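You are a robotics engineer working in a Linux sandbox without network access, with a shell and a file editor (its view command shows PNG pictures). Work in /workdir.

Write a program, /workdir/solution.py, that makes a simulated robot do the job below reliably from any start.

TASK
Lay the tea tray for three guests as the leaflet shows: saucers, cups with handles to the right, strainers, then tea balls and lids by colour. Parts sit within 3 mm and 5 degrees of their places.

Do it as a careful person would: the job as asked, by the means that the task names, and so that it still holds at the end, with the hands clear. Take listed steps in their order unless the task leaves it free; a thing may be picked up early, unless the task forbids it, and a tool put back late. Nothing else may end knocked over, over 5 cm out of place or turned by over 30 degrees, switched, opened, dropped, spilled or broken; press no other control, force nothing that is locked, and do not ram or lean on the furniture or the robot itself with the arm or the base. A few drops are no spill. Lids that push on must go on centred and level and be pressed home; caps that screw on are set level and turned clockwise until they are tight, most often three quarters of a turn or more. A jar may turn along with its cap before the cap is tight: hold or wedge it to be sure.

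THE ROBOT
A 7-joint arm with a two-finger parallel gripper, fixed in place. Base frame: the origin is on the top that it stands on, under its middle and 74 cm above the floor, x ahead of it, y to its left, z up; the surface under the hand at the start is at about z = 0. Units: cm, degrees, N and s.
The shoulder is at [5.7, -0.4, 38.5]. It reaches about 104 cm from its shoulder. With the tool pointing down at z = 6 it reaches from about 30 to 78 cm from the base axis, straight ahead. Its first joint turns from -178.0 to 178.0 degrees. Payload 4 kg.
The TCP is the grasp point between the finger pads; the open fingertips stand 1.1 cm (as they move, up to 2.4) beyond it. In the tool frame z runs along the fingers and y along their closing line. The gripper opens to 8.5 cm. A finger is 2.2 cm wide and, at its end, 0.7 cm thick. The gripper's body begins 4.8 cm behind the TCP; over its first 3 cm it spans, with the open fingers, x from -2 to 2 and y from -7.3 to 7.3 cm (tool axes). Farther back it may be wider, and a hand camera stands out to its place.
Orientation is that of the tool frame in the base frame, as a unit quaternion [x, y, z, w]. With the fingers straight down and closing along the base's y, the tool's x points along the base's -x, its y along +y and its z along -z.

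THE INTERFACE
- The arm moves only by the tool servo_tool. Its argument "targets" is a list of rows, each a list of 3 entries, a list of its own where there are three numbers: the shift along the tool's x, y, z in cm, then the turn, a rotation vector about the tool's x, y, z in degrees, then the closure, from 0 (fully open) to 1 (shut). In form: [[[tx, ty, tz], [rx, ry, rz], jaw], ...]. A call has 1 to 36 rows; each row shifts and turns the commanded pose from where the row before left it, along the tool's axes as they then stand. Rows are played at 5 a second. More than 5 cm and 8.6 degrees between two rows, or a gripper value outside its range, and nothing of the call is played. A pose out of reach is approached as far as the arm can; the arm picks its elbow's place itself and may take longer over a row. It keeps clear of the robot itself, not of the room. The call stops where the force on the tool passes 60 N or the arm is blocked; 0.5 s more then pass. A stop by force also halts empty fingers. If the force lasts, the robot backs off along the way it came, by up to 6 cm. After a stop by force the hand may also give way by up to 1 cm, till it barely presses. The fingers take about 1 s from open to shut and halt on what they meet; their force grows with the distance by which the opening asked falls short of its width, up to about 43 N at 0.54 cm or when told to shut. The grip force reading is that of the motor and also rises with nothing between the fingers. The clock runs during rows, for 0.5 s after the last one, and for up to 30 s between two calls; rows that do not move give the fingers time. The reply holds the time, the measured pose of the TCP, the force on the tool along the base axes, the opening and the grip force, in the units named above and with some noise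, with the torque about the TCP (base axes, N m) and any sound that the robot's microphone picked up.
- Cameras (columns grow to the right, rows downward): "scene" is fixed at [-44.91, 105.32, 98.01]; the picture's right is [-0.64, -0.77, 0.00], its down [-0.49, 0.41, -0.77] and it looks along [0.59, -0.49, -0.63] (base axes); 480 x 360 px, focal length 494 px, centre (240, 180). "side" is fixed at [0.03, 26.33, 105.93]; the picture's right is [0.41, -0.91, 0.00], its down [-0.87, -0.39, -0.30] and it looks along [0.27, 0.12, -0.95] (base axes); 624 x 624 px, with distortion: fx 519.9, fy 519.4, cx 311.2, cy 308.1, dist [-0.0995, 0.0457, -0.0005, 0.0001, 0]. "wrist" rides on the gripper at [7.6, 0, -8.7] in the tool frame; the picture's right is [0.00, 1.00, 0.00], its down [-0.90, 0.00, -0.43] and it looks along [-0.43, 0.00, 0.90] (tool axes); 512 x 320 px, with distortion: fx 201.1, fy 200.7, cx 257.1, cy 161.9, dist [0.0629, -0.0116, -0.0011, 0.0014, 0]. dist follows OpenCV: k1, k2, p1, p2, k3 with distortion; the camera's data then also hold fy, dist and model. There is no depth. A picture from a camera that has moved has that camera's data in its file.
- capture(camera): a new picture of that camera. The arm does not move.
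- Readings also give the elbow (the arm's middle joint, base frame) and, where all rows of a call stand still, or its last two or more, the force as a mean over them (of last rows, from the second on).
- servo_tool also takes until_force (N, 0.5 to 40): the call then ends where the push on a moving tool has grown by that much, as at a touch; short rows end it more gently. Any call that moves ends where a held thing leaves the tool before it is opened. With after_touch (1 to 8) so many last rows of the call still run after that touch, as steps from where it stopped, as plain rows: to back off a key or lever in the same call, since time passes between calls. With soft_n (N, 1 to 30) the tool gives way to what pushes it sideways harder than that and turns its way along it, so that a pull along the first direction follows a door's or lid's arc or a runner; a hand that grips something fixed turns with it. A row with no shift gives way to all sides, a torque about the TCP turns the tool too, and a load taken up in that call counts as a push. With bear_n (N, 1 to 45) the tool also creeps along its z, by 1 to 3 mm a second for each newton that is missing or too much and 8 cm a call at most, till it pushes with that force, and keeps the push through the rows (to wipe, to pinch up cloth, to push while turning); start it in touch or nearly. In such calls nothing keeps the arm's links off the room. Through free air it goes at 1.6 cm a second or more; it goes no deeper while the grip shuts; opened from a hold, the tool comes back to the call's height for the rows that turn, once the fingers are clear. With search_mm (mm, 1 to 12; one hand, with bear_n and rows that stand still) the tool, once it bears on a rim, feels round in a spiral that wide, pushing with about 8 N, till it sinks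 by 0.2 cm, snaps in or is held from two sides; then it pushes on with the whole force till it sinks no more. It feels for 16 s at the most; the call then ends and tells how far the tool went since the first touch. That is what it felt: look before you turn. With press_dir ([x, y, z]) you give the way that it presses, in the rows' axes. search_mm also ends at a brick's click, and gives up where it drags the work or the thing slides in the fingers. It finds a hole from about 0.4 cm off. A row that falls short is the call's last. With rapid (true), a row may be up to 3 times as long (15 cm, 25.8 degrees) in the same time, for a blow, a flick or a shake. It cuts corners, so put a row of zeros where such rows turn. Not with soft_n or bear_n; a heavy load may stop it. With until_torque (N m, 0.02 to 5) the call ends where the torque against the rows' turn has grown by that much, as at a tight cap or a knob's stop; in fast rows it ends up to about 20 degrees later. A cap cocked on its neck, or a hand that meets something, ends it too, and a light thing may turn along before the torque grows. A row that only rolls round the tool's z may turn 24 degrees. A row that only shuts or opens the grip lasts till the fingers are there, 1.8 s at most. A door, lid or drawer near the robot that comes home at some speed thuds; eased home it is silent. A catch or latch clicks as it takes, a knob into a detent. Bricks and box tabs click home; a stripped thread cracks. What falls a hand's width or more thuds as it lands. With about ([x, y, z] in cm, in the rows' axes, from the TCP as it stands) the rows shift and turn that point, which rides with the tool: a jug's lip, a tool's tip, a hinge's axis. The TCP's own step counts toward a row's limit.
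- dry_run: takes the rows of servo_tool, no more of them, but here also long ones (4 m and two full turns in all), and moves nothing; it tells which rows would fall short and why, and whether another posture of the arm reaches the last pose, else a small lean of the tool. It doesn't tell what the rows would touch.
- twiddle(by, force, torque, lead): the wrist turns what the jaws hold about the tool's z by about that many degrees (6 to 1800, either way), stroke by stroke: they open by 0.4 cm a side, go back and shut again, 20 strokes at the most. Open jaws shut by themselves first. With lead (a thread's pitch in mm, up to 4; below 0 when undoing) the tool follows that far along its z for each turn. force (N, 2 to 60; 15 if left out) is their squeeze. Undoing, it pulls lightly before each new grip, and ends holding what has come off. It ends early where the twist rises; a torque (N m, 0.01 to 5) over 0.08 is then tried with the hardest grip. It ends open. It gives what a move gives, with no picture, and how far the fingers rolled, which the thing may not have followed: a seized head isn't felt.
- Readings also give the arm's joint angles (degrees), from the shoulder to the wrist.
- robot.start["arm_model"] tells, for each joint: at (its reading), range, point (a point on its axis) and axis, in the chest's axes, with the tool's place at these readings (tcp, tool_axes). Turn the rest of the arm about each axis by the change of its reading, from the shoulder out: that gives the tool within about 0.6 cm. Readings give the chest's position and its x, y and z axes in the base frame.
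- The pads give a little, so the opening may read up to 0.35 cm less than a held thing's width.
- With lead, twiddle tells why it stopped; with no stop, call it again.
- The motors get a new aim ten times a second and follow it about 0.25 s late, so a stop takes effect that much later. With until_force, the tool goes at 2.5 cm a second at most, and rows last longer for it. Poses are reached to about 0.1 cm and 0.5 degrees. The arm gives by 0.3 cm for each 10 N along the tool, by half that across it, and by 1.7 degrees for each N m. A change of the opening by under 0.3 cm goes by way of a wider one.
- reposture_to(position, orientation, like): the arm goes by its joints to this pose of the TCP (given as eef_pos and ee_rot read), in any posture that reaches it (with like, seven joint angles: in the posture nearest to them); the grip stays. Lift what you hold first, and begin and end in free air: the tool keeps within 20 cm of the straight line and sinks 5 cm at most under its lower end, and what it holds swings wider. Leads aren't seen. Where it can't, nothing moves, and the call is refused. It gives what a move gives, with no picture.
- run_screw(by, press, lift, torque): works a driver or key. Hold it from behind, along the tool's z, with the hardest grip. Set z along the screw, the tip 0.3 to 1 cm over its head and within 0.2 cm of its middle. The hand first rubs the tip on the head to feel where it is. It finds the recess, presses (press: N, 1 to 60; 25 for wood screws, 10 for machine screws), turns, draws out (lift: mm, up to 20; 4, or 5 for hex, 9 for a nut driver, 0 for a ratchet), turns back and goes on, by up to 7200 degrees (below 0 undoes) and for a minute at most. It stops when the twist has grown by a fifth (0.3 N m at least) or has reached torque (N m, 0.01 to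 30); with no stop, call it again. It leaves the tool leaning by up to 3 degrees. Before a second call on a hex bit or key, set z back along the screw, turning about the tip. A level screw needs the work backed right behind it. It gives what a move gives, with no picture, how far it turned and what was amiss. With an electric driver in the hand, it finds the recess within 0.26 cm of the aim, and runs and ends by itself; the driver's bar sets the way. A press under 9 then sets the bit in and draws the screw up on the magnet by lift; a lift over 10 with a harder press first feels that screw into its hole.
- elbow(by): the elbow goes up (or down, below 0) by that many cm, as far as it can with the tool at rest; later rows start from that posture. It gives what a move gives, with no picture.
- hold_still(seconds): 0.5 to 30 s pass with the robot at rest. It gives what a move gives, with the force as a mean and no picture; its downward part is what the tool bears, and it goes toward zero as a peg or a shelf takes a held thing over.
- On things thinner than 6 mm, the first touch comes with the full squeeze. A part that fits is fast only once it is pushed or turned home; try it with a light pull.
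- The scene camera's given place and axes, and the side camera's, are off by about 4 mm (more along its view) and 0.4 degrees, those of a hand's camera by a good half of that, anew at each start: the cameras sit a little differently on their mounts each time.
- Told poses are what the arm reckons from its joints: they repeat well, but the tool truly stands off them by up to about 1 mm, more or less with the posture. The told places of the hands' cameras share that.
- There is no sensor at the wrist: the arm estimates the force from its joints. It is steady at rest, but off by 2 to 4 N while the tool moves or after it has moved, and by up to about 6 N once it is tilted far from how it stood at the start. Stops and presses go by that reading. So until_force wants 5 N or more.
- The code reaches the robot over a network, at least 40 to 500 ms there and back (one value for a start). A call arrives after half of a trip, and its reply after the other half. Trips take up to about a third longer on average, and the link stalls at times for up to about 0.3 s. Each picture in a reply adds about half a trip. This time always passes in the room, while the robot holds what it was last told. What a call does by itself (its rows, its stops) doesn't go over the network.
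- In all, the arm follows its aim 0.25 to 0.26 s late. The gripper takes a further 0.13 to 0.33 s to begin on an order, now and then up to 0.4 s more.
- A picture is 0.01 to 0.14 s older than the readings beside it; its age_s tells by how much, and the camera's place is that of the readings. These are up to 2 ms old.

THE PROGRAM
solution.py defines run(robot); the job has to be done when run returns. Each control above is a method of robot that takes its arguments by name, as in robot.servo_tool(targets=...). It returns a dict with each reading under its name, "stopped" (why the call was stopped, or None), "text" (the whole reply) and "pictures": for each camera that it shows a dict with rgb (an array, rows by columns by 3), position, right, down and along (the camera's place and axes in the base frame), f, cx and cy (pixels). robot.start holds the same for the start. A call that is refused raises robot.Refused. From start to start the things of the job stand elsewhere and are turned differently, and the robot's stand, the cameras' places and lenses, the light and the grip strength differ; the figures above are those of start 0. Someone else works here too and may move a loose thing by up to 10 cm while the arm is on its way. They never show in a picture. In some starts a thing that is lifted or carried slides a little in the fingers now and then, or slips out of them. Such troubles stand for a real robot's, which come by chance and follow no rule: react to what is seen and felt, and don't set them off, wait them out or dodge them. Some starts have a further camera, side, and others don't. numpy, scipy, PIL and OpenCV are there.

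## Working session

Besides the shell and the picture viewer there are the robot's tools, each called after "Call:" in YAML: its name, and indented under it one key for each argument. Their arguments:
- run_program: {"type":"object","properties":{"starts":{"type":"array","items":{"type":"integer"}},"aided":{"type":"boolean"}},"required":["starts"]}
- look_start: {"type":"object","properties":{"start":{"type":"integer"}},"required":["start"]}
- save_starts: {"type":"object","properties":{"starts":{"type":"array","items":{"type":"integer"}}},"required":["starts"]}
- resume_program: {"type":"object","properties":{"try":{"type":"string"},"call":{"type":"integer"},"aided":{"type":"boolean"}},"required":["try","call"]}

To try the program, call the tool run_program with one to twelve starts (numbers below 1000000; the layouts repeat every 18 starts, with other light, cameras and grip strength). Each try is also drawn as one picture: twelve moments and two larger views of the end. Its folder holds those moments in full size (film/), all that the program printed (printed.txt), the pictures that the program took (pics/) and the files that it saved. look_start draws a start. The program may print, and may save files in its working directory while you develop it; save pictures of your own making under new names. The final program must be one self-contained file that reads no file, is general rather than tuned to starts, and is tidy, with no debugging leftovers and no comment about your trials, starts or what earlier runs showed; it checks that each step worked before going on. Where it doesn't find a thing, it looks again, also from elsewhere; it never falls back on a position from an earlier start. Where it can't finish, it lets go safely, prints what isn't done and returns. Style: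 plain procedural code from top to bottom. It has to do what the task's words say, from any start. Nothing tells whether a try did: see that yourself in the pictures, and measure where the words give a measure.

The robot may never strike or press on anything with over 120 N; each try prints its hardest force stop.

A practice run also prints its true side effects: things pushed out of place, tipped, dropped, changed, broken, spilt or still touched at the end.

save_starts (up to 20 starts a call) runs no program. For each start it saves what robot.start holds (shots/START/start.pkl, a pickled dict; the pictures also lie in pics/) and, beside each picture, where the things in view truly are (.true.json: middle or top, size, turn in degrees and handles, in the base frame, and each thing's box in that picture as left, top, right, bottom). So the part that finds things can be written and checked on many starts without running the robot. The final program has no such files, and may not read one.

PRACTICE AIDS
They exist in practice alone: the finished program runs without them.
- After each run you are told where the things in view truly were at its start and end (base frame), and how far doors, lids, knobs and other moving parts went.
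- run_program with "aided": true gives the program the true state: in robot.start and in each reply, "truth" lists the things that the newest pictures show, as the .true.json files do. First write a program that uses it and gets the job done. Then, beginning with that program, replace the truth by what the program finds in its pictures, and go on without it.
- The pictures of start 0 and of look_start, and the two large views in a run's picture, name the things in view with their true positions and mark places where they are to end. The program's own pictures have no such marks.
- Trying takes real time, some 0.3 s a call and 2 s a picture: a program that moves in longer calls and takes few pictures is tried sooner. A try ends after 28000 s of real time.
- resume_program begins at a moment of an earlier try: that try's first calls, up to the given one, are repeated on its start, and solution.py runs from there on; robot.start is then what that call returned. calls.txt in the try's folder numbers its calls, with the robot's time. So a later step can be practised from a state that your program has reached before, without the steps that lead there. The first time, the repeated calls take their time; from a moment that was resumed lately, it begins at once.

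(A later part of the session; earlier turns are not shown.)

```bash
cd /workdir && cat src/p2.py
```

```text
# ---------------------------------------------------------------- pictures

def revolved(*profile):
    return np.vstack([circle(r, h) for r, h in profile])


def ball_points(radius, count):
    return revolved(*[(radius * np.cos(a), radius * np.sin(a))
                      for a in np.linspace(-1.5, 1.5, count)])


HANDLE_LINE = [(2.9, 0, 5.98), (4.65, 0, 5.82), (4.93, 0, 5.5), (5.05, 0, 5.1), (4.98, 0, 3.8),
               (4.77, 0, 3.18), (3.7, 0, 2.7), (2.9, 0, 2.5)]
# What the camera sees of a part: convex pieces for its outline, and rims (radius, height,
# +1 if the part lies within that circle, -1 if it lies round it).
PIECES = {"saucer": [revolved((4.4, 1.92), (4.4, 2.0), (2.2, 0.55)), revolved((2.5, 0), (2.5, 0.45))],
          "cup": [revolved((2.1, 0), (3.0, 1.4), (3.0, 7.2))]
          + [np.vstack([ball_points(0.39, 7)[::4] + end for end in ends])
             for ends in zip(HANDLE_LINE, HANDLE_LINE[1:])],
          "strainer": [revolved((2.92, 3.7), (2.87, 4.5)), revolved((2.15, 0), (2.55, 0.4), (2.55, 3.7))],
          "ball": [ball_points(1.3, 21)[::2] + [0, 0, 1.3]],
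          "lid": [revolved((2.95, 0.7), (3.01, 1.05), (2.1, 1.6), (0.6, 1.85)),
                  revolved((0.55, 1.85), (0.77, 2.5), (0.77, 3.05), (0.5, 3.4))]}
RIMS = {"cup": [(2.66, 7.2, -1)], "strainer": [(2.28, 4.42, -1), (2.88, 4.5, 1)]}
# Each colour's hue window and full strength, in the plane of log(R / G) and log(G / B).
HUES = {"red": ((-45, -25, 25, 42), 0.6), "bamboo": ((38, 50, 64, 72), 0.6),
        "yellow": ((58, 70, 92, 104), 0.65), "green": ((95, 108, 165, 180), 0.24)}
PAINT = {"red": (1, -0.6, -0.4), "yellow": (0.3, 0.5, -0.8), "green": (-1.2, 1.8, -0.6)}
RING_RADIUS, RING_HEIGHT, RING_WIDTH, RING_RISE = 2.8, 0.75, 0.55, 0.4


def chroma(rgb):
    logs = np.log(rgb + 4)
    return logs[..., :2] - logs[..., 1:]


def grey_of(pictures):
    """The colour cast of a camera, from the grey things in its pictures."""
    rgb = np.vstack([cv2.blur(p["rgb"], (3, 3))[::3, ::3].reshape(-1, 3) for p in pictures]).astype(float)
    tints = chroma(rgb)
    return np.median(tints[(np.linalg.norm(tints, axis=1) < 0.35) & (rgb.mean(1) > 45)], axis=0)


def camera_pose(picture):
    pose = shift(*picture["position"])
    pose[:3, :3] = Rotation.from_matrix(
        np.stack([picture["right"], picture["down"], picture["along"]], 1)).as_matrix()
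    return pose


def make_view(picture, grey):
    raw = picture["rgb"].astype(np.float32)
    tint = chroma(cv2.GaussianBlur(raw, (0, 0), 0.9)) - grey
    hue, strength = bearing(tint), np.linalg.norm(tint, axis=-1)
    tones = {name: np.float32(np.interp(hue, window, [0, 1, 1, 0])
                              * np.clip(1.25 * strength / full - 0.25, 0, 1))
             for name, (window, full) in HUES.items()}
    tones[None] = np.log(cv2.GaussianBlur(raw.min(-1), (0, 0), 0.6) + 8)
    return SimpleNamespace(
        picture=picture, pose=camera_pose(picture), rgb=cv2.GaussianBlur(raw, (0, 0), 0.6), tones=tones,
        balance=np.exp([-grey[0], 0, grey[1]]),
        focal=np.array([picture["f"], picture.get("fy", picture["f"])]),
        centre=np.array([picture["cx"], picture["cy"]]),
        dist=np.array(picture.get("dist", np.zeros(5)), float),
        free=np.pad(np.ones(np.array(raw.shape[:2]) - 4, np.float32), 2))


def project(view, points, pose=None):
    local = apply(inverse(view.pose if pose is None else pose), points)
    depth = np.maximum(local[..., 2], 1e-3)
    x, y = local[..., 0] / depth, local[..., 1] / depth
    k1, k2, p1, p2, k3 = view.dist
    r2 = np.minimum(x * x + y * y, 3.0)
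    gain = 1 + r2 * (k1 + r2 * (k2 + r2 * k3))
    x, y = np.clip(x, -9, 9), np.clip(y, -9, 9)
    bent = np.stack([x * gain + 2 * p1 * x * y + p2 * (r2 + 2 * x * x),
                     y * gain + 2 * p2 * x * y + p1 * (r2 + 2 * y * y)], -1)
    return bent * view.focal + view.centre


def point_at(view, pixel, height):
    """Where the sight line through a pixel meets a level plane."""
    matrix = np.array([[view.focal[0], 0, view.centre[0]], [0, view.focal[1], view.centre[1]], [0, 0, 1]])
    line = cv2.undistortPoints(np.array([[pixel]], float), matrix, view.dist).ravel()
    line = view.pose[:3, :3] @ np.r_[line, 1]
    return view.pose[:3, 3] + line * (height - view.pose[2, 3]) / min(line[2], -0.05)


def sample(image, pixels):
    grid = np.asarray(pixels, np.float32)
    grid = grid[None] if grid.ndim == 2 else grid
    values = cv2.remap(image, grid, None, cv2.INTER_LINEAR) if grid.size else np.zeros(0)
    return values.reshape(np.shape(pixels)[:-1] + image.shape[2:])


def uncovered(view, blocks):
    """A mask of the pixels that these blocks on the hand do not cover."""
    covered = np.zeros(view.free.shape, np.uint8)
    for block in blocks:
        hull = cv2.convexHull(project(view, apply(view.tool, block)).round().astype(np.int32))
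        cv2.fillConvexPoly(covered, hull, 1)
    return cv2.dilate(covered, np.ones((9, 9), np.uint8)) == 0


def changed(view, **fields):
    return SimpleNamespace(**{**vars(view), **fields})


def wrist_view(job, picture, gap):
    """A view that knows what covers it.

    Its mask `frame` leaves out the palm and what the hand holds, `free` also the fingers.
    `unloaded` is the same view with the held part left in.
    """
    view = make_view(picture, job.grey)
    view.tool = shift(*-job.camera_offset) @ view.pose @ inverse(job.told_mount)
    view.pose, view.gap = view.tool @ job.mount, gap
    palm = [(x, y, z) for x in (-2, 2) for y in (-3, 3) for z in (-5.5, -7)]
    fingers = []
    for side in (-1, 1):
        balls = finger_balls(gap, side)
        pad, links = balls[balls[:, 3] == 0, :3], balls[balls[:, 3] > 0, :3]
        root = pad[pad[:, 2] < pad[:, 2].min() + 0.1]
        knuckle = [(x, side * y, z) for x in (-2, 2)
                   for y, z in ((gap / 2 + 0.2, fingertip(gap) - 4.3), (1.0, -7.0))]
        fingers += [pad, np.vstack([root, knuckle, links + [0.6, side, 0], links - [0.6, 0, 0]])]
    view.frame = view.free * uncovered(view, [palm])
    view.free = view.frame * uncovered(view, fingers)
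    load = uncovered(view, [apply(job.grip, piece) for piece in PIECES[job.held.kind]] if job.held else [])
    return changed(view, frame=view.frame * load, free=view.free * load, unloaded=view)


def look(job):
    picture = job.robot.capture(camera="wrist")["pictures"]["wrist"]
    return wrist_view(job, picture, job.now["finger_gap"])


# ---------------------------------------------------------------- fitting shapes to edges

def normals_of(pixels, ahead):
    along = unit(ahead - pixels)
    return np.stack([along[:, 1], -along[:, 0]], 1)


def rim_points(view, pose, radius, height, side):
    points = circle(radius, height, 60)
    pixels = project(view, apply(pose, points))
    normals = normals_of(np.roll(pixels, 1, 0), np.roll(pixels, -1, 0))
    return points, normals * side * np.sign((normals * (pixels - pixels.mean(0))).sum())


def outline(view, kind, pose):
    """Points on a part's visible edges, in its frame, with normals in the picture that point off it."""
    hulls = []
    for piece in PIECES[kind]:
        pixels = project(view, apply(pose, piece))
        order = cv2.convexHull(pixels.astype(np.float32), returnPoints=False).ravel()
        order = np.r_[order, order[0]]
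        hulls.append((piece[order], pixels[order], normals_of(pixels[order[:-1]], pixels[order[1:]])))
    eye = apply(inverse(pose), view.pose[:3, 3])
    steepness = unit(eye - [0, 0, HEIGHT[kind]])[2]
    found = []
    for piece, pixels, normals in hulls:
        marks = np.r_[0, np.cumsum(np.linalg.norm(np.diff(pixels, axis=0), axis=1))]
        places = np.linspace(0, marks[-1], int(np.clip(marks[-1] / 2.5, 16, 160)), endpoint=False)
        index = np.minimum(np.searchsorted(marks, places, side="right") - 1, len(normals) - 1)
        points = np.stack([np.interp(places, marks, piece[:, i]) for i in range(3)], 1)
        probes = project(view, apply(pose, points)) + 1.5 * normals[index]
        free = np.ones(len(points), bool)
        if kind in RIMS and steepness > 0.5:  # from above, a glossy wall mirrors what it stands on
            free = (points[:, 2] > HEIGHT[kind] - 0.5) | (np.hypot(points[:, 0], points[:, 1]) > 3.4)
        for other, corners, outward in hulls:
            if other is not piece:
                free &= (probes @ outward.T - (corners[:-1] * outward).sum(1)).max(1) > 0.5
        found.append((points[free], normals[index][free]))
    if steepness > 0.3:
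        found += [rim_points(view, pose, *rim) for rim in RIMS.get(kind, [])]
    return np.vstack([p for p, _ in found]), np.vstack([n for _, n in found])


def in_sight(view, points, blockers):
    """Which points are in the picture and hidden by neither the hand nor a solid."""
    pixels, local = project(view, points), apply(inverse(view.tool), points)
    between_pads = (np.abs(local[:, 1]) < view.gap / 2 + 0.2) & (local[:, 2] > -2.5)
    seen = np.where(between_pads, sample(view.frame, pixels), sample(view.free, pixels)) > 0.99
    if blockers:
        steps = np.r_[0.5:4:0.35, 4:14:0.7][:, None, None]
        rays = points + steps * unit(view.pose[:3, 3] - points)
        seen &= (distance(blockers, rays) > np.minimum(0.08 * steps[..., 0] - 0.05, 0.25)).all(0)
    return seen


def strongest(scores, offsets, reach):
    """Offset and height of the best peak in each row, nearer ones preferred."""
    inner = scores[:, 1:-1]
    peaks = (inner >= scores[:, :-2]) & (inner >= scores[:, 2:])
    best = (inner * peaks * np.exp(-0.7 * (offsets[1:-1] / reach) ** 2)).argmax(1) + 1
    left, top, right = (scores[np.arange(len(best)), best + k] for k in (-1, 0, 1))
    part = np.clip((left - right) / np.minimum(2 * (left - 2 * top + right), -1e-6), -0.5, 0.5)
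    return offsets[best] + part * (offsets[1] - offsets[0]), top * peaks.any(1)


def find_edges(view, part, pixels, normals, reach):
    """How far along each normal the part's edge is, and how clear it is, from 0 to 1."""
    offsets = np.arange(-reach - 0.5, reach + 0.6, 0.5)

    def along(image, extra):
        return sample(image, pixels[:, None] + (offsets + extra)[:, None] * normals[:, None])

    change = along(view.rgb, -0.75) - along(view.rgb, 0.75)
    scores = np.linalg.norm(change, axis=-1)
    if part.colour:
        tone = view.tones[part.colour]
        drop = np.maximum(along(tone, -0.8), along(tone, -2.0)) - 0.8 * along(tone, 3.0)
        paint = np.maximum((change * view.balance) @ PAINT[part.colour], 0)
        scores = scores ** 0.6 * (3 * paint) ** 0.4 * np.clip(7 * drop - 0.3, 0, 1)
    elif part.kind == "saucer":
        scores = np.maximum(change.min(-1), 0) * 1.7
    offset, top = strongest(scores, offsets, reach)
    return offset, np.clip(top / 12, 0, 1)


def leeway(view, pose):
    """The pixels that count as one unit of misfit: more than one where a thing is near."""
    return max(1, view.focal[0] / np.linalg.norm(view.pose[:3, 3] - pose[:3, 3]) / 10)


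def solve(residuals, weights, values, spread, scale):
    """Two robust Gauss-Newton steps; `spread` says how far each value may be from zero."""
    for _ in range(2):
        now = residuals(values)
        slopes = np.stack([(residuals(values + 0.01 * e) - now) / 0.01 for e in np.eye(len(values))], 1)
        weight = weights / (1 + (now / scale) ** 2) / (2 * scale) ** 2
        matrix = slopes.T @ (slopes * weight[:, None]) + np.diag(1 / spread ** 2)
        values = values - np.linalg.solve(matrix, slopes.T @ (weight * now) + values / spread ** 2)
    return values


def fit(part, guess, views, spread, reaches=(8, 5, 3, 2), blockers=(), axes=np.eye(4)):
    """The pose near `guess` that puts the part's outline on edges, and how well it does.

    `spread` is how far the pose may shift (cm) and turn (degrees) along `axes`. The score is
    the share of the visible outline that lies on edges; `seen` counts whole outlines in sight.
    """
    frame = axes.copy()
    frame[:3, 3] = middle(part.kind, guess)
    within = inverse(frame) @ guess

    def posed(values):
        return frame @ shift(*values[:3]) @ turn(*values[3:]) @ within

    def matches(reach):
        pose, found, seen = posed(values), [], 0
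        for view in views:
            if sample(view.free, project(view, apply(pose, PIECES[part.kind][0][::9]))).max() > 0:
                points, normals = outline(view, part.kind, pose)
                keep = in_sight(view, apply(pose, points), blockers)
                if keep.mean() > 0.2:
                    points, normals, seen = points[keep], normals[keep], seen + keep.mean()
                    pixels = project(view, apply(pose, points))
                    offset, weight = find_edges(view, part, pixels, normals, reach)
                    found.append((view, points, normals / leeway(view, frame),
                                  pixels + offset[:, None] * normals, weight))
        return found, seen

    def residuals(trial):
        pose = posed(trial)
        return np.concatenate([((project(view, apply(pose, points)) - edges) * normals).sum(1)
                               for view, points, normals, edges, _ in pairs])

    values, spread = np.zeros(6), np.array(spread, float)
    for reach in reaches:
        pairs, seen = matches(reach)
        if not pairs:
            return SimpleNamespace(pose=guess, score=0.0, seen=0.0)
        weights = np.concatenate([pair[4] for pair in pairs])
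        values = solve(residuals, weights, values, spread, max(0.5, reach / 4))
    score = np.mean(np.minimum(1.5 * weights, 1) * np.exp(-(residuals(values) / 1.3) ** 2))
    return SimpleNamespace(pose=posed(values), score=score, seen=seen)


def ring_matches(view, tray, reach, blockers=()):
    """Points on the tray's three dark rings, their normals, where they show, and how clearly."""
    rims = [rim_points(view, tray @ shift(x), RING_RADIUS, RING_HEIGHT, 1) for x in RING_X]
    points = np.vstack([rim[0] + [x, 0, 0] for rim, x in zip(rims, RING_X)])
    normals = np.vstack([rim[1] for rim in rims])
    world = apply(tray, points)
    pixels = project(view, world)
    outward = unit(points - np.repeat(RING_X, 60)[:, None] * [1, 0, 0] - RING_HEIGHT * UP)
    half = sum(np.abs(((project(view, apply(tray, points + step)) - pixels) * normals).sum(1))
               for step in (outward * RING_WIDTH / 2, UP * RING_RISE / 2))[:, None]
    offsets = np.arange(-reach - 0.5, reach + 0.6, 0.5)
    red = np.ascontiguousarray(view.rgb[..., 0])

    def along(extra):
        return sample(red, pixels[:, None] + (offsets + extra)[..., None] * normals[:, None])

    blur = 1 + half / 4
    inner, outer = along(-half - blur) - along(-half + blur), along(half + blur) - along(half - blur)
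    scores = np.sqrt(np.maximum(inner, 0) * np.maximum(outer, 0))
    offset, top = strongest(scores, offsets, reach)
    keep = in_sight(view, world, blockers)
    return (points, normals / leeway(view, tray), pixels + offset[:, None] * normals,
            np.clip(top / 12, 0, 1) * keep, keep)


def fit_tray(job, guess, views, spread, reaches, blockers=()):
    """Fit the tray's pose (x, y, z, turn) and, with six more spreads, the camera's seat."""
    def poses(values):
        seat = shift(*values[4:7]) @ turn(*values[7:]) if len(values) > 4 else np.eye(4)
        return guess @ shift(*values[:3]) @ turn(z=values[3]), job.mount @ seat

    def residuals(trial):
        tray, mount = poses(trial)
        return np.concatenate([((project(view, apply(tray, points), view.tool @ mount) - edges)
                                * normals).sum(1) for view, (points, normals, edges, *_) in zip(views, pairs)])

    values, spread = np.zeros(len(spread)), np.array(spread, float)
    for reach in reaches:
        tray, mount = poses(values)
        for view in views:
            view.pose = view.tool @ mount
        pairs = [ring_matches(view, tray, reach, blockers) for view in views]
        weights = np.concatenate([pair[3] for pair in pairs])
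        values = solve(residuals, weights, values, spread, max(0.5, reach / 4))
    count = sum(pair[4].sum() for pair in pairs)
    score = np.sum(np.minimum(1.5 * weights, 1) * np.exp(-(residuals(values) / 1.3) ** 2)) / max(count, 1)
    tray, mount = poses(values)
    return SimpleNamespace(pose=tray, mount=mount, score=score, seen=count / 60)
```

```bash
cd /workdir && cat src/p3.py
```

```text
# ---------------------------------------------------------------- finding things

# Two circles on or round each part; the first shows more of its colour than the second.
# Height, first radius, second radius.
BANDS = {"cup": (7.2, 2.8, 1.9), "lid": (1.1, 2.2, 3.7), "strainer": (4.5, 2.6, 2.0),
         "saucer": (2.0, 3.8, 4.9), "ball": (1.3, 0.6, 2.1)}
LYING_BANDS = (3.0, 2.0, 6.0)
# Where the camera looks: x and y from the tray, distance, and its bearing from the tray's x.
TRAY_VIEWS = [(0, -4, 32, 90), (-3, 0, 23, 180), (3, 0, 23, 0)]
TABLE_VIEWS = [(32, 6, 34, 20), (32, -4, 32, 110), (0, -20, 32, 90), (-28, -10, 32, 160),
               (-30, 4, 34, 90)]
WIDER_VIEWS = [(-40, 8, 40, 150), (-35, -25, 38, 120), (-12, -16, 28, 180), (15, -14, 28, 20),
               (42, -16, 38, 60), (42, 16, 38, 60), (24, 0, 28, 70)]
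LAST_VIEWS = [(-5, 0, 30, 170), (5, 0, 30, 10)]
GOOD = 0.55  # the least score of a fit that is believed
STIFF = 1e-3


def name_of(part):
    return f"{part.colour} {part.kind}" if part.colour else part.kind


def laid(job, kind, place):
    return next((part for part in job.parts if part.kind == kind and part.place == place), None)


def goal_of(job, kind, place):
    """Where a part belongs, going by what it is to rest on."""
    below, height, _ = RESTS[kind]
    foot = apply(job.tray, [RING_X[place], 0, 0])
    if below != "tray":
        support = laid(job, below, place)
        support = (support.pose if support else goal_of(job, below, place))[:3, 3]
        # Each part has a little play in its support, which is used to get back over the ring.
        foot = support + np.clip((foot - support) * [0.5, 0.5, 0], -0.06, 0.06)
    return shift(*foot + height * UP) @ turn(z=bearing(job.tray[:3, 0]))


def level_grid(xs, ys):
    return np.stack([*np.meshgrid(xs, ys), np.zeros((len(ys), len(xs)))], -1)


def spot_tray(views):
    """The best match of the tray's shape to what is bamboo in the pictures, and its score."""
    points = level_grid(np.arange(-60, 105, 0.5), np.arange(-100, 100, 0.5)) + [0, 0, 2.2]
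    bamboo = np.max([sample(view.tones["bamboo"] * view.free, project(view, points))
                     for view in views], axis=0)
    patch = level_grid(*[np.arange(-20, 20.1, 0.5)] * 2)
    best = 0, None
    for angle in range(0, 180, 3):
        over = (np.abs(apply(turn(z=-angle), patch)[..., :2]) - TRAY_HALF).max(-1)
        inside, rim, margin = over < 0, (over < 0) & (over > -1.2), (over > 0.6) & (over < 2.6)
        kernel = (inside / inside.sum() + rim / rim.sum()) / 2 - margin / margin.sum()
        scores = cv2.filter2D(bamboo, -1, np.float32(kernel), borderType=cv2.BORDER_CONSTANT)
        if scores.max() > best[0]:
            x, y, _ = points.reshape(-1, 3)[scores.argmax()]
            pose = shift(x, y, MAT_TOP) @ turn(z=angle)
            best = scores.max(), pose if pose[:2, 1] @ [x, y] > 0 else pose @ turn(z=180)
    return best


def spots(job, views, colour, bands):
    """Free places on the table where the pictures show these bands, the clearest first."""
    pitch, (height, *radii) = 0.3, bands
    points = apply(job.room, level_grid(np.arange(-56, 62, pitch), np.arange(-44, 31, pitch)))
    steps = [(circle(radius / pitch, 0, 12)[:, 1::-1]).round().astype(int) for radius in radii]
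    scores = []
    for ground in (0, MAT_TOP):
        layer = points + [0, 0, ground + height]
        votes, count = 0, 4
        for view in views:
            pixels = project(view, layer)
            image, free = sample(view.tones[colour], pixels), sample(view.free, pixels)
            free *= np.minimum(1, 32 / np.linalg.norm(layer - view.pose[:3, 3], axis=-1)) ** 3
            for first, second in zip(*steps):
                weight = np.minimum(np.roll(free, first, (0, 1)), np.roll(free, second, (0, 1)))
                rise = np.roll(image, first, (0, 1)) - np.roll(image, second, (0, 1))
                votes, count = votes + weight * np.clip(3 * rise, -1, 1), count + weight
        scores.append(votes / count)
    best = np.max(scores, axis=0)
    peaks = (best >= cv2.dilate(best, np.ones((13, 13)))) & (best > 0.2)
    places = points[peaks] + np.outer(np.argmax(scores, axis=0)[peaks], [0, 0, MAT_TOP])
    places = places[np.argsort(-best[peaks])]
    return places[distance(obstacles(job), places + [0, 0, 1.3]) > 0.35]


def blockers_for(job, part, pose):
    """The solids that may hide a part at this pose. A ball shows through the mouth of what it lies in."""
    solids = []
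    for other in resting(job, part):
        gap = flat_gap(other.pose[:3, 3], pose[:3, 3])
        if part.kind == "ball" and other.kind in RIMS and gap < 2:
            wall = (RIMS[other.kind][0][0] + 0.1, -1.2, 0), (3.2, 1.2, HEIGHT[other.kind])
            solids += [box(other.pose @ turn(z=angle), wall) for angle in range(0, 360, 45)]
        elif gap < 16:
            solids += solids_of([other])
    return solids


def aim_handle(part, pose, views):
    """Turn a cup about its axis so that its handle covers the most of its colour."""
    if part.kind != "cup":
        return pose
    angles = np.arange(0, 360, 4)
    line = np.vstack([np.linspace(a, b, 4) for a, b in zip(HANDLE_LINE[1:-2], HANDLE_LINE[2:-1])])
    points = np.array([apply(pose @ turn(z=angle), line) for angle in angles])
    body = [box(pose @ turn(z=angle), ((-2.2, -2.2, 0), (2.2, 2.2, 7.2))) for angle in (0, 30, 60)]
    scores = 0
    for view in views:
        steps = np.arange(-9, 9, 0.7)[:, None, None, None]
        clear = distance(body, points + steps * unit(view.pose[:3, 3] - points)).min(0) > 0.2
        pixels = project(view, points)
        tone = sample(view.tones[part.colour], pixels)
        scores = scores + ((tone - 0.3) * clear * sample(view.free, pixels)).sum(1)
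    return pose @ turn(z=angles[np.argmax(scores)])


def fit_standing(job, part, guess, views):
    """Fit a part that stands on the table, the mat or the tray, or aslant on some edge."""
    blockers = blockers_for(job, part, guess)
    twist = 8 if part.kind == "cup" else STIFF
    if part.kind == "ball":
        return fit(part, guess, views, [1, 1, 0.3, STIFF, STIFF, STIFF], (5, 3, 2), blockers)
    guess = aim_handle(part, guess, views)
    free = fit(part, guess, views, [1.5, 1.5, 0.7, 12, 12, twist], (7, 5, 3, 2), blockers, guess)
    if free.score < GOOD / 2:
        return free
    if part.kind == "cup":
        free = fit(part, aim_handle(part, free.pose, views), views, [1, 1, 0.7, 12, 12, twist],
                   (4, 2, 2), blockers, free.pose)
    top = apply(free.pose, [0, 0, BANDS[part.kind][0]])
    ground = MAT_TOP * (top[2] - BANDS[part.kind][0] > MAT_TOP / 2)
    if (np.abs(apply(inverse(job.tray), top)[:2]) < TRAY_HALF).all():
        ground = MAT_TOP + TRAY_FLOOR
    level = fit(part, shift(*top[:2], ground) @ turn(z=bearing(free.pose[:3, 0])), views,
                [1, 1, STIFF, STIFF, STIFF, twist], (4, 2, 2), blockers)
    return free if tilt_of(free.pose) > 7.5 and free.score > level.score + 0.02 else level


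def shows_bare_rim(job, place, views):
    """Whether the far rim of the cup at this place shows its colour, which a strainer would hide."""
    cup, tones = goal_of(job, "cup", place), []
    rims = apply(cup, [circle(radius, HEIGHT["cup"]) for radius in (2.65, 2.83, 3.0)])
    for view in views:
        far = (rims[0] - cup[:3, 3])[:, :2] @ (cup[:2, 3] - view.pose[:2, 3]) > 0
        tone = sample(view.tones[COLOURS[place]], project(view, rims)).max(0)
        tones += list(tone[far & in_sight(view, rims[1], ())])
    return len(tones) > 0 and np.mean(tones) > 0.15


def fit_seated(job, part, place, views):
    """Fit a part that has come down in or near one of its places on the tray."""
    goal, twist = goal_of(job, part.kind, place), 8 if part.kind == "cup" else STIFF
    if part.kind == "strainer" and (shows_bare_rim(job, place, views) or not laid(job, "cup", place)):
        return SimpleNamespace(pose=goal, score=0.0, seen=0.0)
    return fit(part, aim_handle(part, goal, views), views, [1, 1, 0.3, 3, 3, twist], (7, 5, 3, 2),
               blockers_for(job, part, goal))


def fit_lying(job, part, place, views):
    """Fit a cup or strainer that lies on its side."""
    blockers, fits = blockers_for(job, part, shift(*place)), []
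    lying = turn(y=90) @ shift(z=-HEIGHT[part.kind] / 2)
    for angle in range(0, 360, 30):
        found = SimpleNamespace(pose=shift(*place + RADIUS[part.kind] * UP) @ turn(z=angle) @ lying)
        for reaches in ((12, 8, 5), (5, 3, 2)):
            guess = aim_handle(part, found.pose, views)
            axes = turn(z=bearing(guess[:3, 2]))
            found = fit(part, guess, views, [2, 2, 0.3, 8, 3, 20], reaches, blockers, axes)
        fits.append(found)
    return max(fits, key=lambda found: found.score)


def believed(found):
    return found.score > GOOD and found.seen > 0.5


def find_parts(job, views):
    """Look through the pictures for every part whose place is not known."""
    for part in job.parts:
        if part.pose is not None:
            continue
        places = spots(job, views, part.colour, BANDS[part.kind])[:5]
        fits = [fit_standing(job, part, shift(*place), views) for place in places]
        fits += [fit_seated(job, part, place, views) for place in range(3)
                 if not laid(job, part.kind, place)]
        if part.kind in RIMS and not any(found.score > 0.7 for found in fits):
            places = spots(job, views, part.colour, LYING_BANDS)[:3]
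            fits += [fit_lying(job, part, place, views) for place in places]
        taken = part.refuted + [middle(part.kind, other.pose) for other in resting(job)
                                if other.kind == part.kind]
        fits = [found for found in fits if believed(found)
                and all(np.linalg.norm(middle(part.kind, found.pose) - spot) > 2 for spot in taken)]
        if fits:
            part.pose = max(fits, key=lambda found: found.score * found.seen / (found.seen + 0.3)).pose


def look_from(job, point, distance, side=None):
    travel(job, view_pose(job, point, distance, side))
    return look(job)


def look_round(job, places):
    views = []
    for x, y, distance, side in places:
        try:
            views.append(look_from(job, apply(job.room, [x, y, 2]), distance,
                                   side + bearing(job.room[:3, 0])))
        except Trouble as trouble:
            print(f"One view is left out: {trouble}.")
    return views


def find_tray(job):
    """Find the tray in the first pictures, or else with the wrist camera, round the base."""
    views = [make_view(picture, grey_of([picture])) for picture in job.robot.start["pictures"].values()]
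    score, pose = spot_tray(views)
    for around in (0, 40, -40, 80, -80):
        if score > 0.4:
            break
        here = polar(tool_pose(job))
        there = np.array([around, 36, 30, 0, 0, 0])
        follow(job, [[from_polar(*values) for values in np.linspace(here, there, 20)]])
        score, pose = spot_tray([look(job)])
    if score <= 0.4:
        raise Trouble("the tray is not to be seen")
    job.tray, job.room = pose, shift(z=-MAT_TOP) @ pose


def survey(job):
    """Fit the tray and the wrist camera's seat, then find every part."""
    find_tray(job)
    views = look_round(job, TRAY_VIEWS[:1])
    score, pose = spot_tray(views)
    job.tray = fit_tray(job, pose if score > 0.4 else job.tray, views, [2, 2, STIFF, 4], (10, 7, 4, 2)).pose
    if flat_gap(job.tray[:3, 3], job.room[:3, 3]) < 4:
        job.room = shift(z=-MAT_TOP) @ job.tray
    views += look_round(job, TRAY_VIEWS[1:] + TABLE_VIEWS)
    job.grey = grey_of([view.picture for view in views])
    found = fit_tray(job, job.tray, views, [2, 2, STIFF, 3] + [0.3] * 3 + [0.4] * 3, (6, 4, 3, 2, 2))
    if found.score < 0.6:
        raise Trouble("the tray's rings do not show clearly")
    job.tray, job.mount = found.pose, found.mount
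    views = [wrist_view(job, view.picture, FULL_GAP) for view in views]
    find_parts(job, views)
    search(job, views, WIDER_VIEWS)


def search(job, views, places):
    """Look from one place after another until every part is found."""
    for place in places:
        if all(part.pose is not None for part in job.parts):
            return
        views = views + look_round(job, [place])
        find_parts(job, views)
```

```bash
cd /workdir && cat src/p4.py
```

```text
# ---------------------------------------------------------------- choosing grips

# The opening on the way in, and the width that is held.
OPENING = {"saucer": FULL_GAP, "cup": 7.8, "strainer": 7.2, "ball": 4.2, "lid": 3.4}
WIDTH = {"saucer": 8.4, "cup": 6.0, "strainer": 5.8, "ball": 2.6, "lid": 1.54}
# The opening that is asked for where the full squeeze would shoot a part out or crush it.
SQUEEZE = {"saucer": 8.0, "ball": 2.47}
FIRM_GAP = 8.28  # a saucer that reads narrower has begun to slide out
# The height at which the pads meet a part, and how far the fingertips pass that point.
CONTACT = {"saucer": (1.65, 0.5), "cup": (5.8, 1.5), "strainer": (4.4, 0.5), "ball": (1.35, 0.5),
           "lid": (2.5, 0.5)}
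LEANS, SAUCER_LEANS = (-24, -12, 0, 12, 24), (0, 10, 20, 30, 40)
SAUCER_CHORD = 0.9  # a saucer is wider than the hand opens, so it is held this far off its middle
SAUCER_RUN = 1.3  # the fingers come down this much farther out and then slide in
LYING = 45  # a part that is tilted by more lies on its side
MOST_TRIES = 8
SIDES = np.arange(0, 360, 6)
SPINS = np.array([turn(z=side) for side in SIDES])


def grasp(kind, lean, height, bite):
    """The tool's pose in a part's frame, with the camera towards its x."""
    x, edge = (-SAUCER_CHORD, -1.1) if kind == "saucer" else (0, 0)
    return shift(x, 0, height) @ hand_down(0, lean) @ shift(edge, 0, bite - fingertip(WIDTH[kind]))


def usual_grasps(kind):
    """Grasps from above, a row for each lean and a column for each side, and what the lean costs."""
    leans = np.array(SAUCER_LEANS if kind == "saucer" else LEANS)
    grasps = np.array([SPINS @ grasp(kind, lean, *CONTACT[kind]) for lean in leans])
    return grasps, np.abs(leans)[:, None] / 40


def way_out(kind, holds):
    """Tool poses in the part's frame, from the grasp on, that take the open fingers off it."""
    back = -unit(holds[..., :3, 0] * [1, 1, 0]) * (SAUCER_RUN if kind == "saucer" else 0)
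    ways = np.array([holds] * 4)
    for way, length in zip(ways[1:], (0, 1.8, 6)):
        way[..., :3, 3] += back - length * holds[..., :3, 2]
    return ways


def effort(job, part, poses, holds):
    """How hard it is to hold a part at these poses by these grasps; 10 and more cannot be done."""
    poses, holds = np.broadcast_arrays(poses, holds)
    ways = way_out(part.kind, holds).reshape(4, -1, 4, 4)
    tools = poses.reshape(-1, 4, 4) @ ways
    cost = strain(tools).reshape(4, -1).max(0)
    room = np.full(len(cost), 3.0)
    balls, solids = hand_balls(WIDTH[part.kind], OPENING[part.kind]), obstacles(job, part)
    for way, tool in zip(ways, tools):
        fine = (cost < 10) & (room > -0.1)
        room[fine] = np.minimum(room[fine], clearance(solids, balls, tool[fine]))
        if part.kind == "cup":
            room[fine] = np.minimum(room[fine], clearance([box(np.eye(4), HANDLE_BOX)], balls, way[fine]))
    cost += 1.5 * np.maximum(1.2 - room, 0) ** 2 + 0.05 * (3 - room) + 10 * (room <= -0.1)
    return cost.reshape(poses.shape[:-2])


def release_pose(kind, goal):
    """Where a part is let go. The fingers do not fit into a strainer, so a ball drops from its rim."""
    return shift(z=RESTS[kind][2] - 0.4) @ goal if kind == "ball" else goal


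def choose_grasp(job, part, goal):
    """The best grasp that serves both where the part is and at its goal, and its cost."""
    grasps, cost = usual_grasps(part.kind)
    there = effort(job, part, release_pose(part.kind, goal), grasps)
    if part.kind == "cup":
        there += 0.5 * (np.abs(wrap(SIDES)) > 90)  # the camera does not see the handle
    else:
        there = there.min(1, keepdims=True)
    if part.kind == "saucer" and part.tried is not None:  # a sixteenth of a turn on, its rim grips alike
        there = there + (np.cos(np.radians(16 * (bearing((part.pose @ grasps)[..., :3, 0]) - part.tried))) > -0.5)
    cost = cost + there + effort(job, part, part.pose, grasps)
    return grasps.reshape(-1, 4, 4)[cost.argmin()], cost.min()


# ---------------------------------------------------------------- taking and setting down

def clear_above(job, tool, least=0):
    """The lowest pose straight above this one where the hand and its load are well clear."""
    heights = least + np.arange(14)
    poses = np.array([shift(z=height) @ tool for height in heights])
    room = clearance(obstacles(job), loaded_balls(job), poses)
    return poses[np.argmax(np.minimum(room, 2.2) - heights / 100)]


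def rise(job):
    move(job, clear_above(job, tool_pose(job), 0.1), 1.2)


def refit(job, part, view, give=0.0):
    """Fit a part close to where it is taken to be; `give` is how far it may have tilted."""
    twist = 5 if part.kind == "cup" else STIFF
    tilt = max(give, 3 if tilt_of(part.pose) > 1 else STIFF) if part.kind != "ball" else STIFF
    lift = 0.05 if tilt == STIFF else 0.15
    axes = swing_to(UP, part.pose[:3, 2])
    return fit(part, part.pose, [view], [0.7, 0.7, lift, tilt, tilt, twist], (10, 6, 3, 2),
               blockers_for(job, part, part.pose), axes)


def see_held(job):
    """Take a picture and measure in it how the part lies in the fingers."""
    part, view = job.held, look(job)
    guess = view.tool @ job.grip
    axes = swing_to(view.tool[:3, 2], -guess[:3, 2]) @ view.tool
    twist = 3 if part.kind == "cup" else STIFF
    found, tilted = (fit(part, guess, [view.unloaded], [0.5, 0.2, 0.4, tilt / 2, tilt, twist],
                         (12, 7, 4, 2, 2), (), axes) for tilt in (STIFF, 3))
    if part.kind == "ball":
        gone = found.score < 0.45 or np.linalg.norm(found.pose[:3, 3] - guess[:3, 3]) > 0.9
    else:
        gone = view.gap < SQUEEZE.get(part.kind, 0.8) + 0.1
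        found = tilted if tilted.score > found.score + 0.06 else found
    if gone:
        part.pose = job.held = None
        raise Trouble(f"the {name_of(part)} is not in the fingers")
    if found.score < 0.45:
        raise Trouble(f"the {name_of(part)} does not lie in the fingers as it should")
    job.grip, job.sight = inverse(view.tool) @ found.pose, view
    return view


def hover(job, part, hold):
    """Go over a part with the fingers open and look at it once more."""
    travel(job, part.pose @ way_out(part.kind, hold)[-1], OPENING[part.kind])
    view, before = look(job), part.pose
    found = refit(job, part, view)
    if found.score < 0.7 and tilt_of(before) < LYING and before[2, 3] < 2:
        afresh = fit_standing(job, part, before, [view])
        found = afresh if afresh.score > found.score + 0.1 else found
    part.pose = found.pose if believed(found) else None
    part.refuted = [middle(part.kind, before)] if found.score < 0.3 and found.seen > 0.5 else []
    if part.pose is None or flat_gap(part.pose[:3, 3], before[:3, 3]) > 1.2:
        raise Trouble(f"the {name_of(part)} is not where it was")


def take(job, part, hold):
    """From over a part, grip it, lift it a little to see that the grip holds, and lift it clear."""
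    way = part.pose @ way_out(part.kind, hold)[::-1]
    if play(job, paced([tool_pose(job), *way[:3]], 0.5) + paced(way[2:], 0.2) + [way[3]], until_force=8):
        raise Trouble(f"the fingers met something on the way to the {name_of(part)}")
    set_gap(job, SQUEEZE.get(part.kind, 0))
    grip = inverse(tool_pose(job)) @ part.pose
    grip[1, 3] -= apply(grip, [0, 0, hold[2, 3]])[1]
    job.held, job.grip, part.tried = part, grip, bearing(way[3][:3, 0])
    move(job, shift(z=1.4) @ way[3], 0.7)
    see_held(job)
    if part.kind == "saucer" and (job.now["finger_gap"] < FIRM_GAP or tilt_of(job.grip @ inverse(grip)) > 5):
        play(job, paced([tool_pose(job), way[3]], 0.3), until_force=6)
        job.held, job.grip = part, grip
        let_go(job)
        raise Trouble("the grip on the saucer is not firm")
    rise(job)


def lower(job, seat, slack):
    """Lower the held part until it rests, which must be within `slack` of the seat's height."""
    near = shift(z=slack) @ seat
    rows = paced([tool_pose(job), near], 0.25) + paced([near, shift(z=-slack - 0.4) @ seat], 0.1)
    part, stopped = job.held, play(job, rows, until_force=6)
    if not stopped or not job.held or tool_pose(job)[2, 3] > near[2, 3]:
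        raise Trouble(f"the {name_of(part)} did not come to rest at the right height")


def let_go(job):
    """Open the fingers and draw them off the part."""
    part = job.held
    part.pose, job.held = tool_pose(job) @ job.grip, None
    way = part.pose @ way_out(part.kind, inverse(job.grip))
    set_gap(job, OPENING[part.kind])
    follow(job, [way[:3]], 0.5)
    move(job, way[3])


# ---------------------------------------------------------------- laying the tray

def see_support(job, kind, place, view):
    """Measure what the part in the hand is to rest on."""
    below = RESTS[kind][0]
    if below == "tray":
        found = fit_tray(job, job.tray, [view], [0.5, 0.5, STIFF, 0.1], (8, 5, 3, 2),
                         solids_of(resting(job)) + tray_solids(job)[1:])
    else:
        found = refit(job, laid(job, below, place), view)
    if found.score < GOOD or found.seen < 0.3:
        raise Trouble(f"the {below} is not where it was")
    if below != "tray":
        support = laid(job, below, place)
        agree = flat_gap(found.pose[:3, 3], support.pose[:3, 3]) < 0.25
        support.pose = between(support.pose, found.pose, 0.5 if agree else 1)
        if not in_place(job, support, place, MOST_TRIES):
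            support.place = None
            raise Trouble(f"the {name_of(support)} has shifted")
    elif flat_gap(found.pose[:3, 3], job.tray[:3, 3]) > 0.25:
        job.tray = found.pose


def tool_for(job, goal, side):
    """The tool pose that puts the held part at the goal, a round one with the camera at `side`."""
    hold = inverse(job.grip)
    if job.held.kind == "cup":
        return goal @ hold
    return shift(*goal[:3, 3]) @ turn(z=side - bearing(hold[:3, 0])) @ hold


def lookout(job, goal, seat):
    """A tool pose beside the seat from which the camera sees past the held part to its support."""
    below, _, depth = RESTS[job.held.kind]
    rim = apply(goal, circle(RADIUS.get(below, RING_RADIUS), depth))
    others = [part for part in resting(job) if flat_gap(part.pose[:3, 3], goal[:3, 3]) > 2]
    blockers, plans = tray_solids(job)[1:] + solids_of(others), []
    for back in (4.5, 7, 9.5, 12):
        tool = clear_above(job, shift(*-back * unit(seat[:3, 0] * [1, 1, 0])) @ seat, 1.5)
        view = changed(job.sight, tool=tool, pose=tool @ job.mount)
        plans.append((strain(tool)[0] + back / 25 - 2 * in_sight(view, rim, blockers).mean(), tool))
    return min(plans, key=lambda plan: plan[0])[1]


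def choose_side(job, place):
    """The best bearing of the camera for laying the held part, or None if the grip does not serve."""
    goal = release_pose(job.held.kind, goal_of(job, job.held.kind, place))
    spun = np.array([tool_for(job, goal, side) for side in SIDES]) @ job.grip
    cost = effort(job, job.held, spun, inverse(job.grip))
    return SIDES[cost.argmin()] if cost.min() < 10 else None


def lay(job, place, side):
    """Carry the held part to its place, seat it, let go and see where it has come to rest."""
    part, kind = job.held, job.held.kind

    def seat():
        return tool_for(job, goal_of(job, kind, place), side)

    over = shift(z=RESTS[kind][2] + 0.4)
    travel(job, lookout(job, goal_of(job, kind, place), over @ seat()))
    see_support(job, kind, place, see_held(job))
    above = shift(z=1) @ over @ seat()
    follow(job, [[tool_pose(job), shift(z=tool_pose(job)[2, 3] - above[2, 3]) @ above, above]], 2)
    see_held(job)
    goal = goal_of(job, kind, place)
    if kind == "ball":
        lowest = apply(seat(), hand_balls(WIDTH[kind])[:, :3])[:, 2].min()
        move(job, shift(z=goal[2, 3] + RESTS[kind][2] + 0.25 - lowest) @ seat(), 0.4)
    else:
        move(job, over @ seat(), 0.4)
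        lower(job, seat(), 0.5)
    let_go(job)
    if kind != "ball":
        goal = shift(*part.pose[:2, 3], goal[2, 3]) @ turn(z=bearing(part.pose[:3, 0]))
    part.pose, part.tried = goal, None
    found = refit(job, part, look(job), give=2)
    part.pose = found.pose if believed(found) else None
    if part.pose is None:
        raise Trouble(f"the {name_of(part)} does not show in its place")


def in_place(job, part, place, tries):
    """Whether a part sits as it should; after several tries the margin to the limit is less."""
    goal, share = goal_of(job, part.kind, place), min(0.7 + 0.08 * tries, 1)
    off = middle(part.kind, part.pose) - middle(part.kind, goal)
    if part.kind == "ball":
        return np.linalg.norm(off) < 1.5
    twist = abs(wrap(bearing(part.pose[:3, 0]) - bearing(goal[:3, 0]))) * (part.kind == "cup")
    return (np.hypot(*off[:2]) < 0.3 * share and abs(off[2]) < 0.5
            and max(twist, tilt_of(part.pose)) < 5 * share)


def accept(job, part, place, tries):
    """Count a part as laid if it sits as it should."""
    if in_place(job, part, place, tries):
        height = goal_of(job, part.kind, place)[2, 3]
        part.pose = shift(*middle(part.kind, part.pose)[:2], height) @ turn(z=bearing(part.pose[:3, 0]))
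        part.place = place
    return part.place is not None
```

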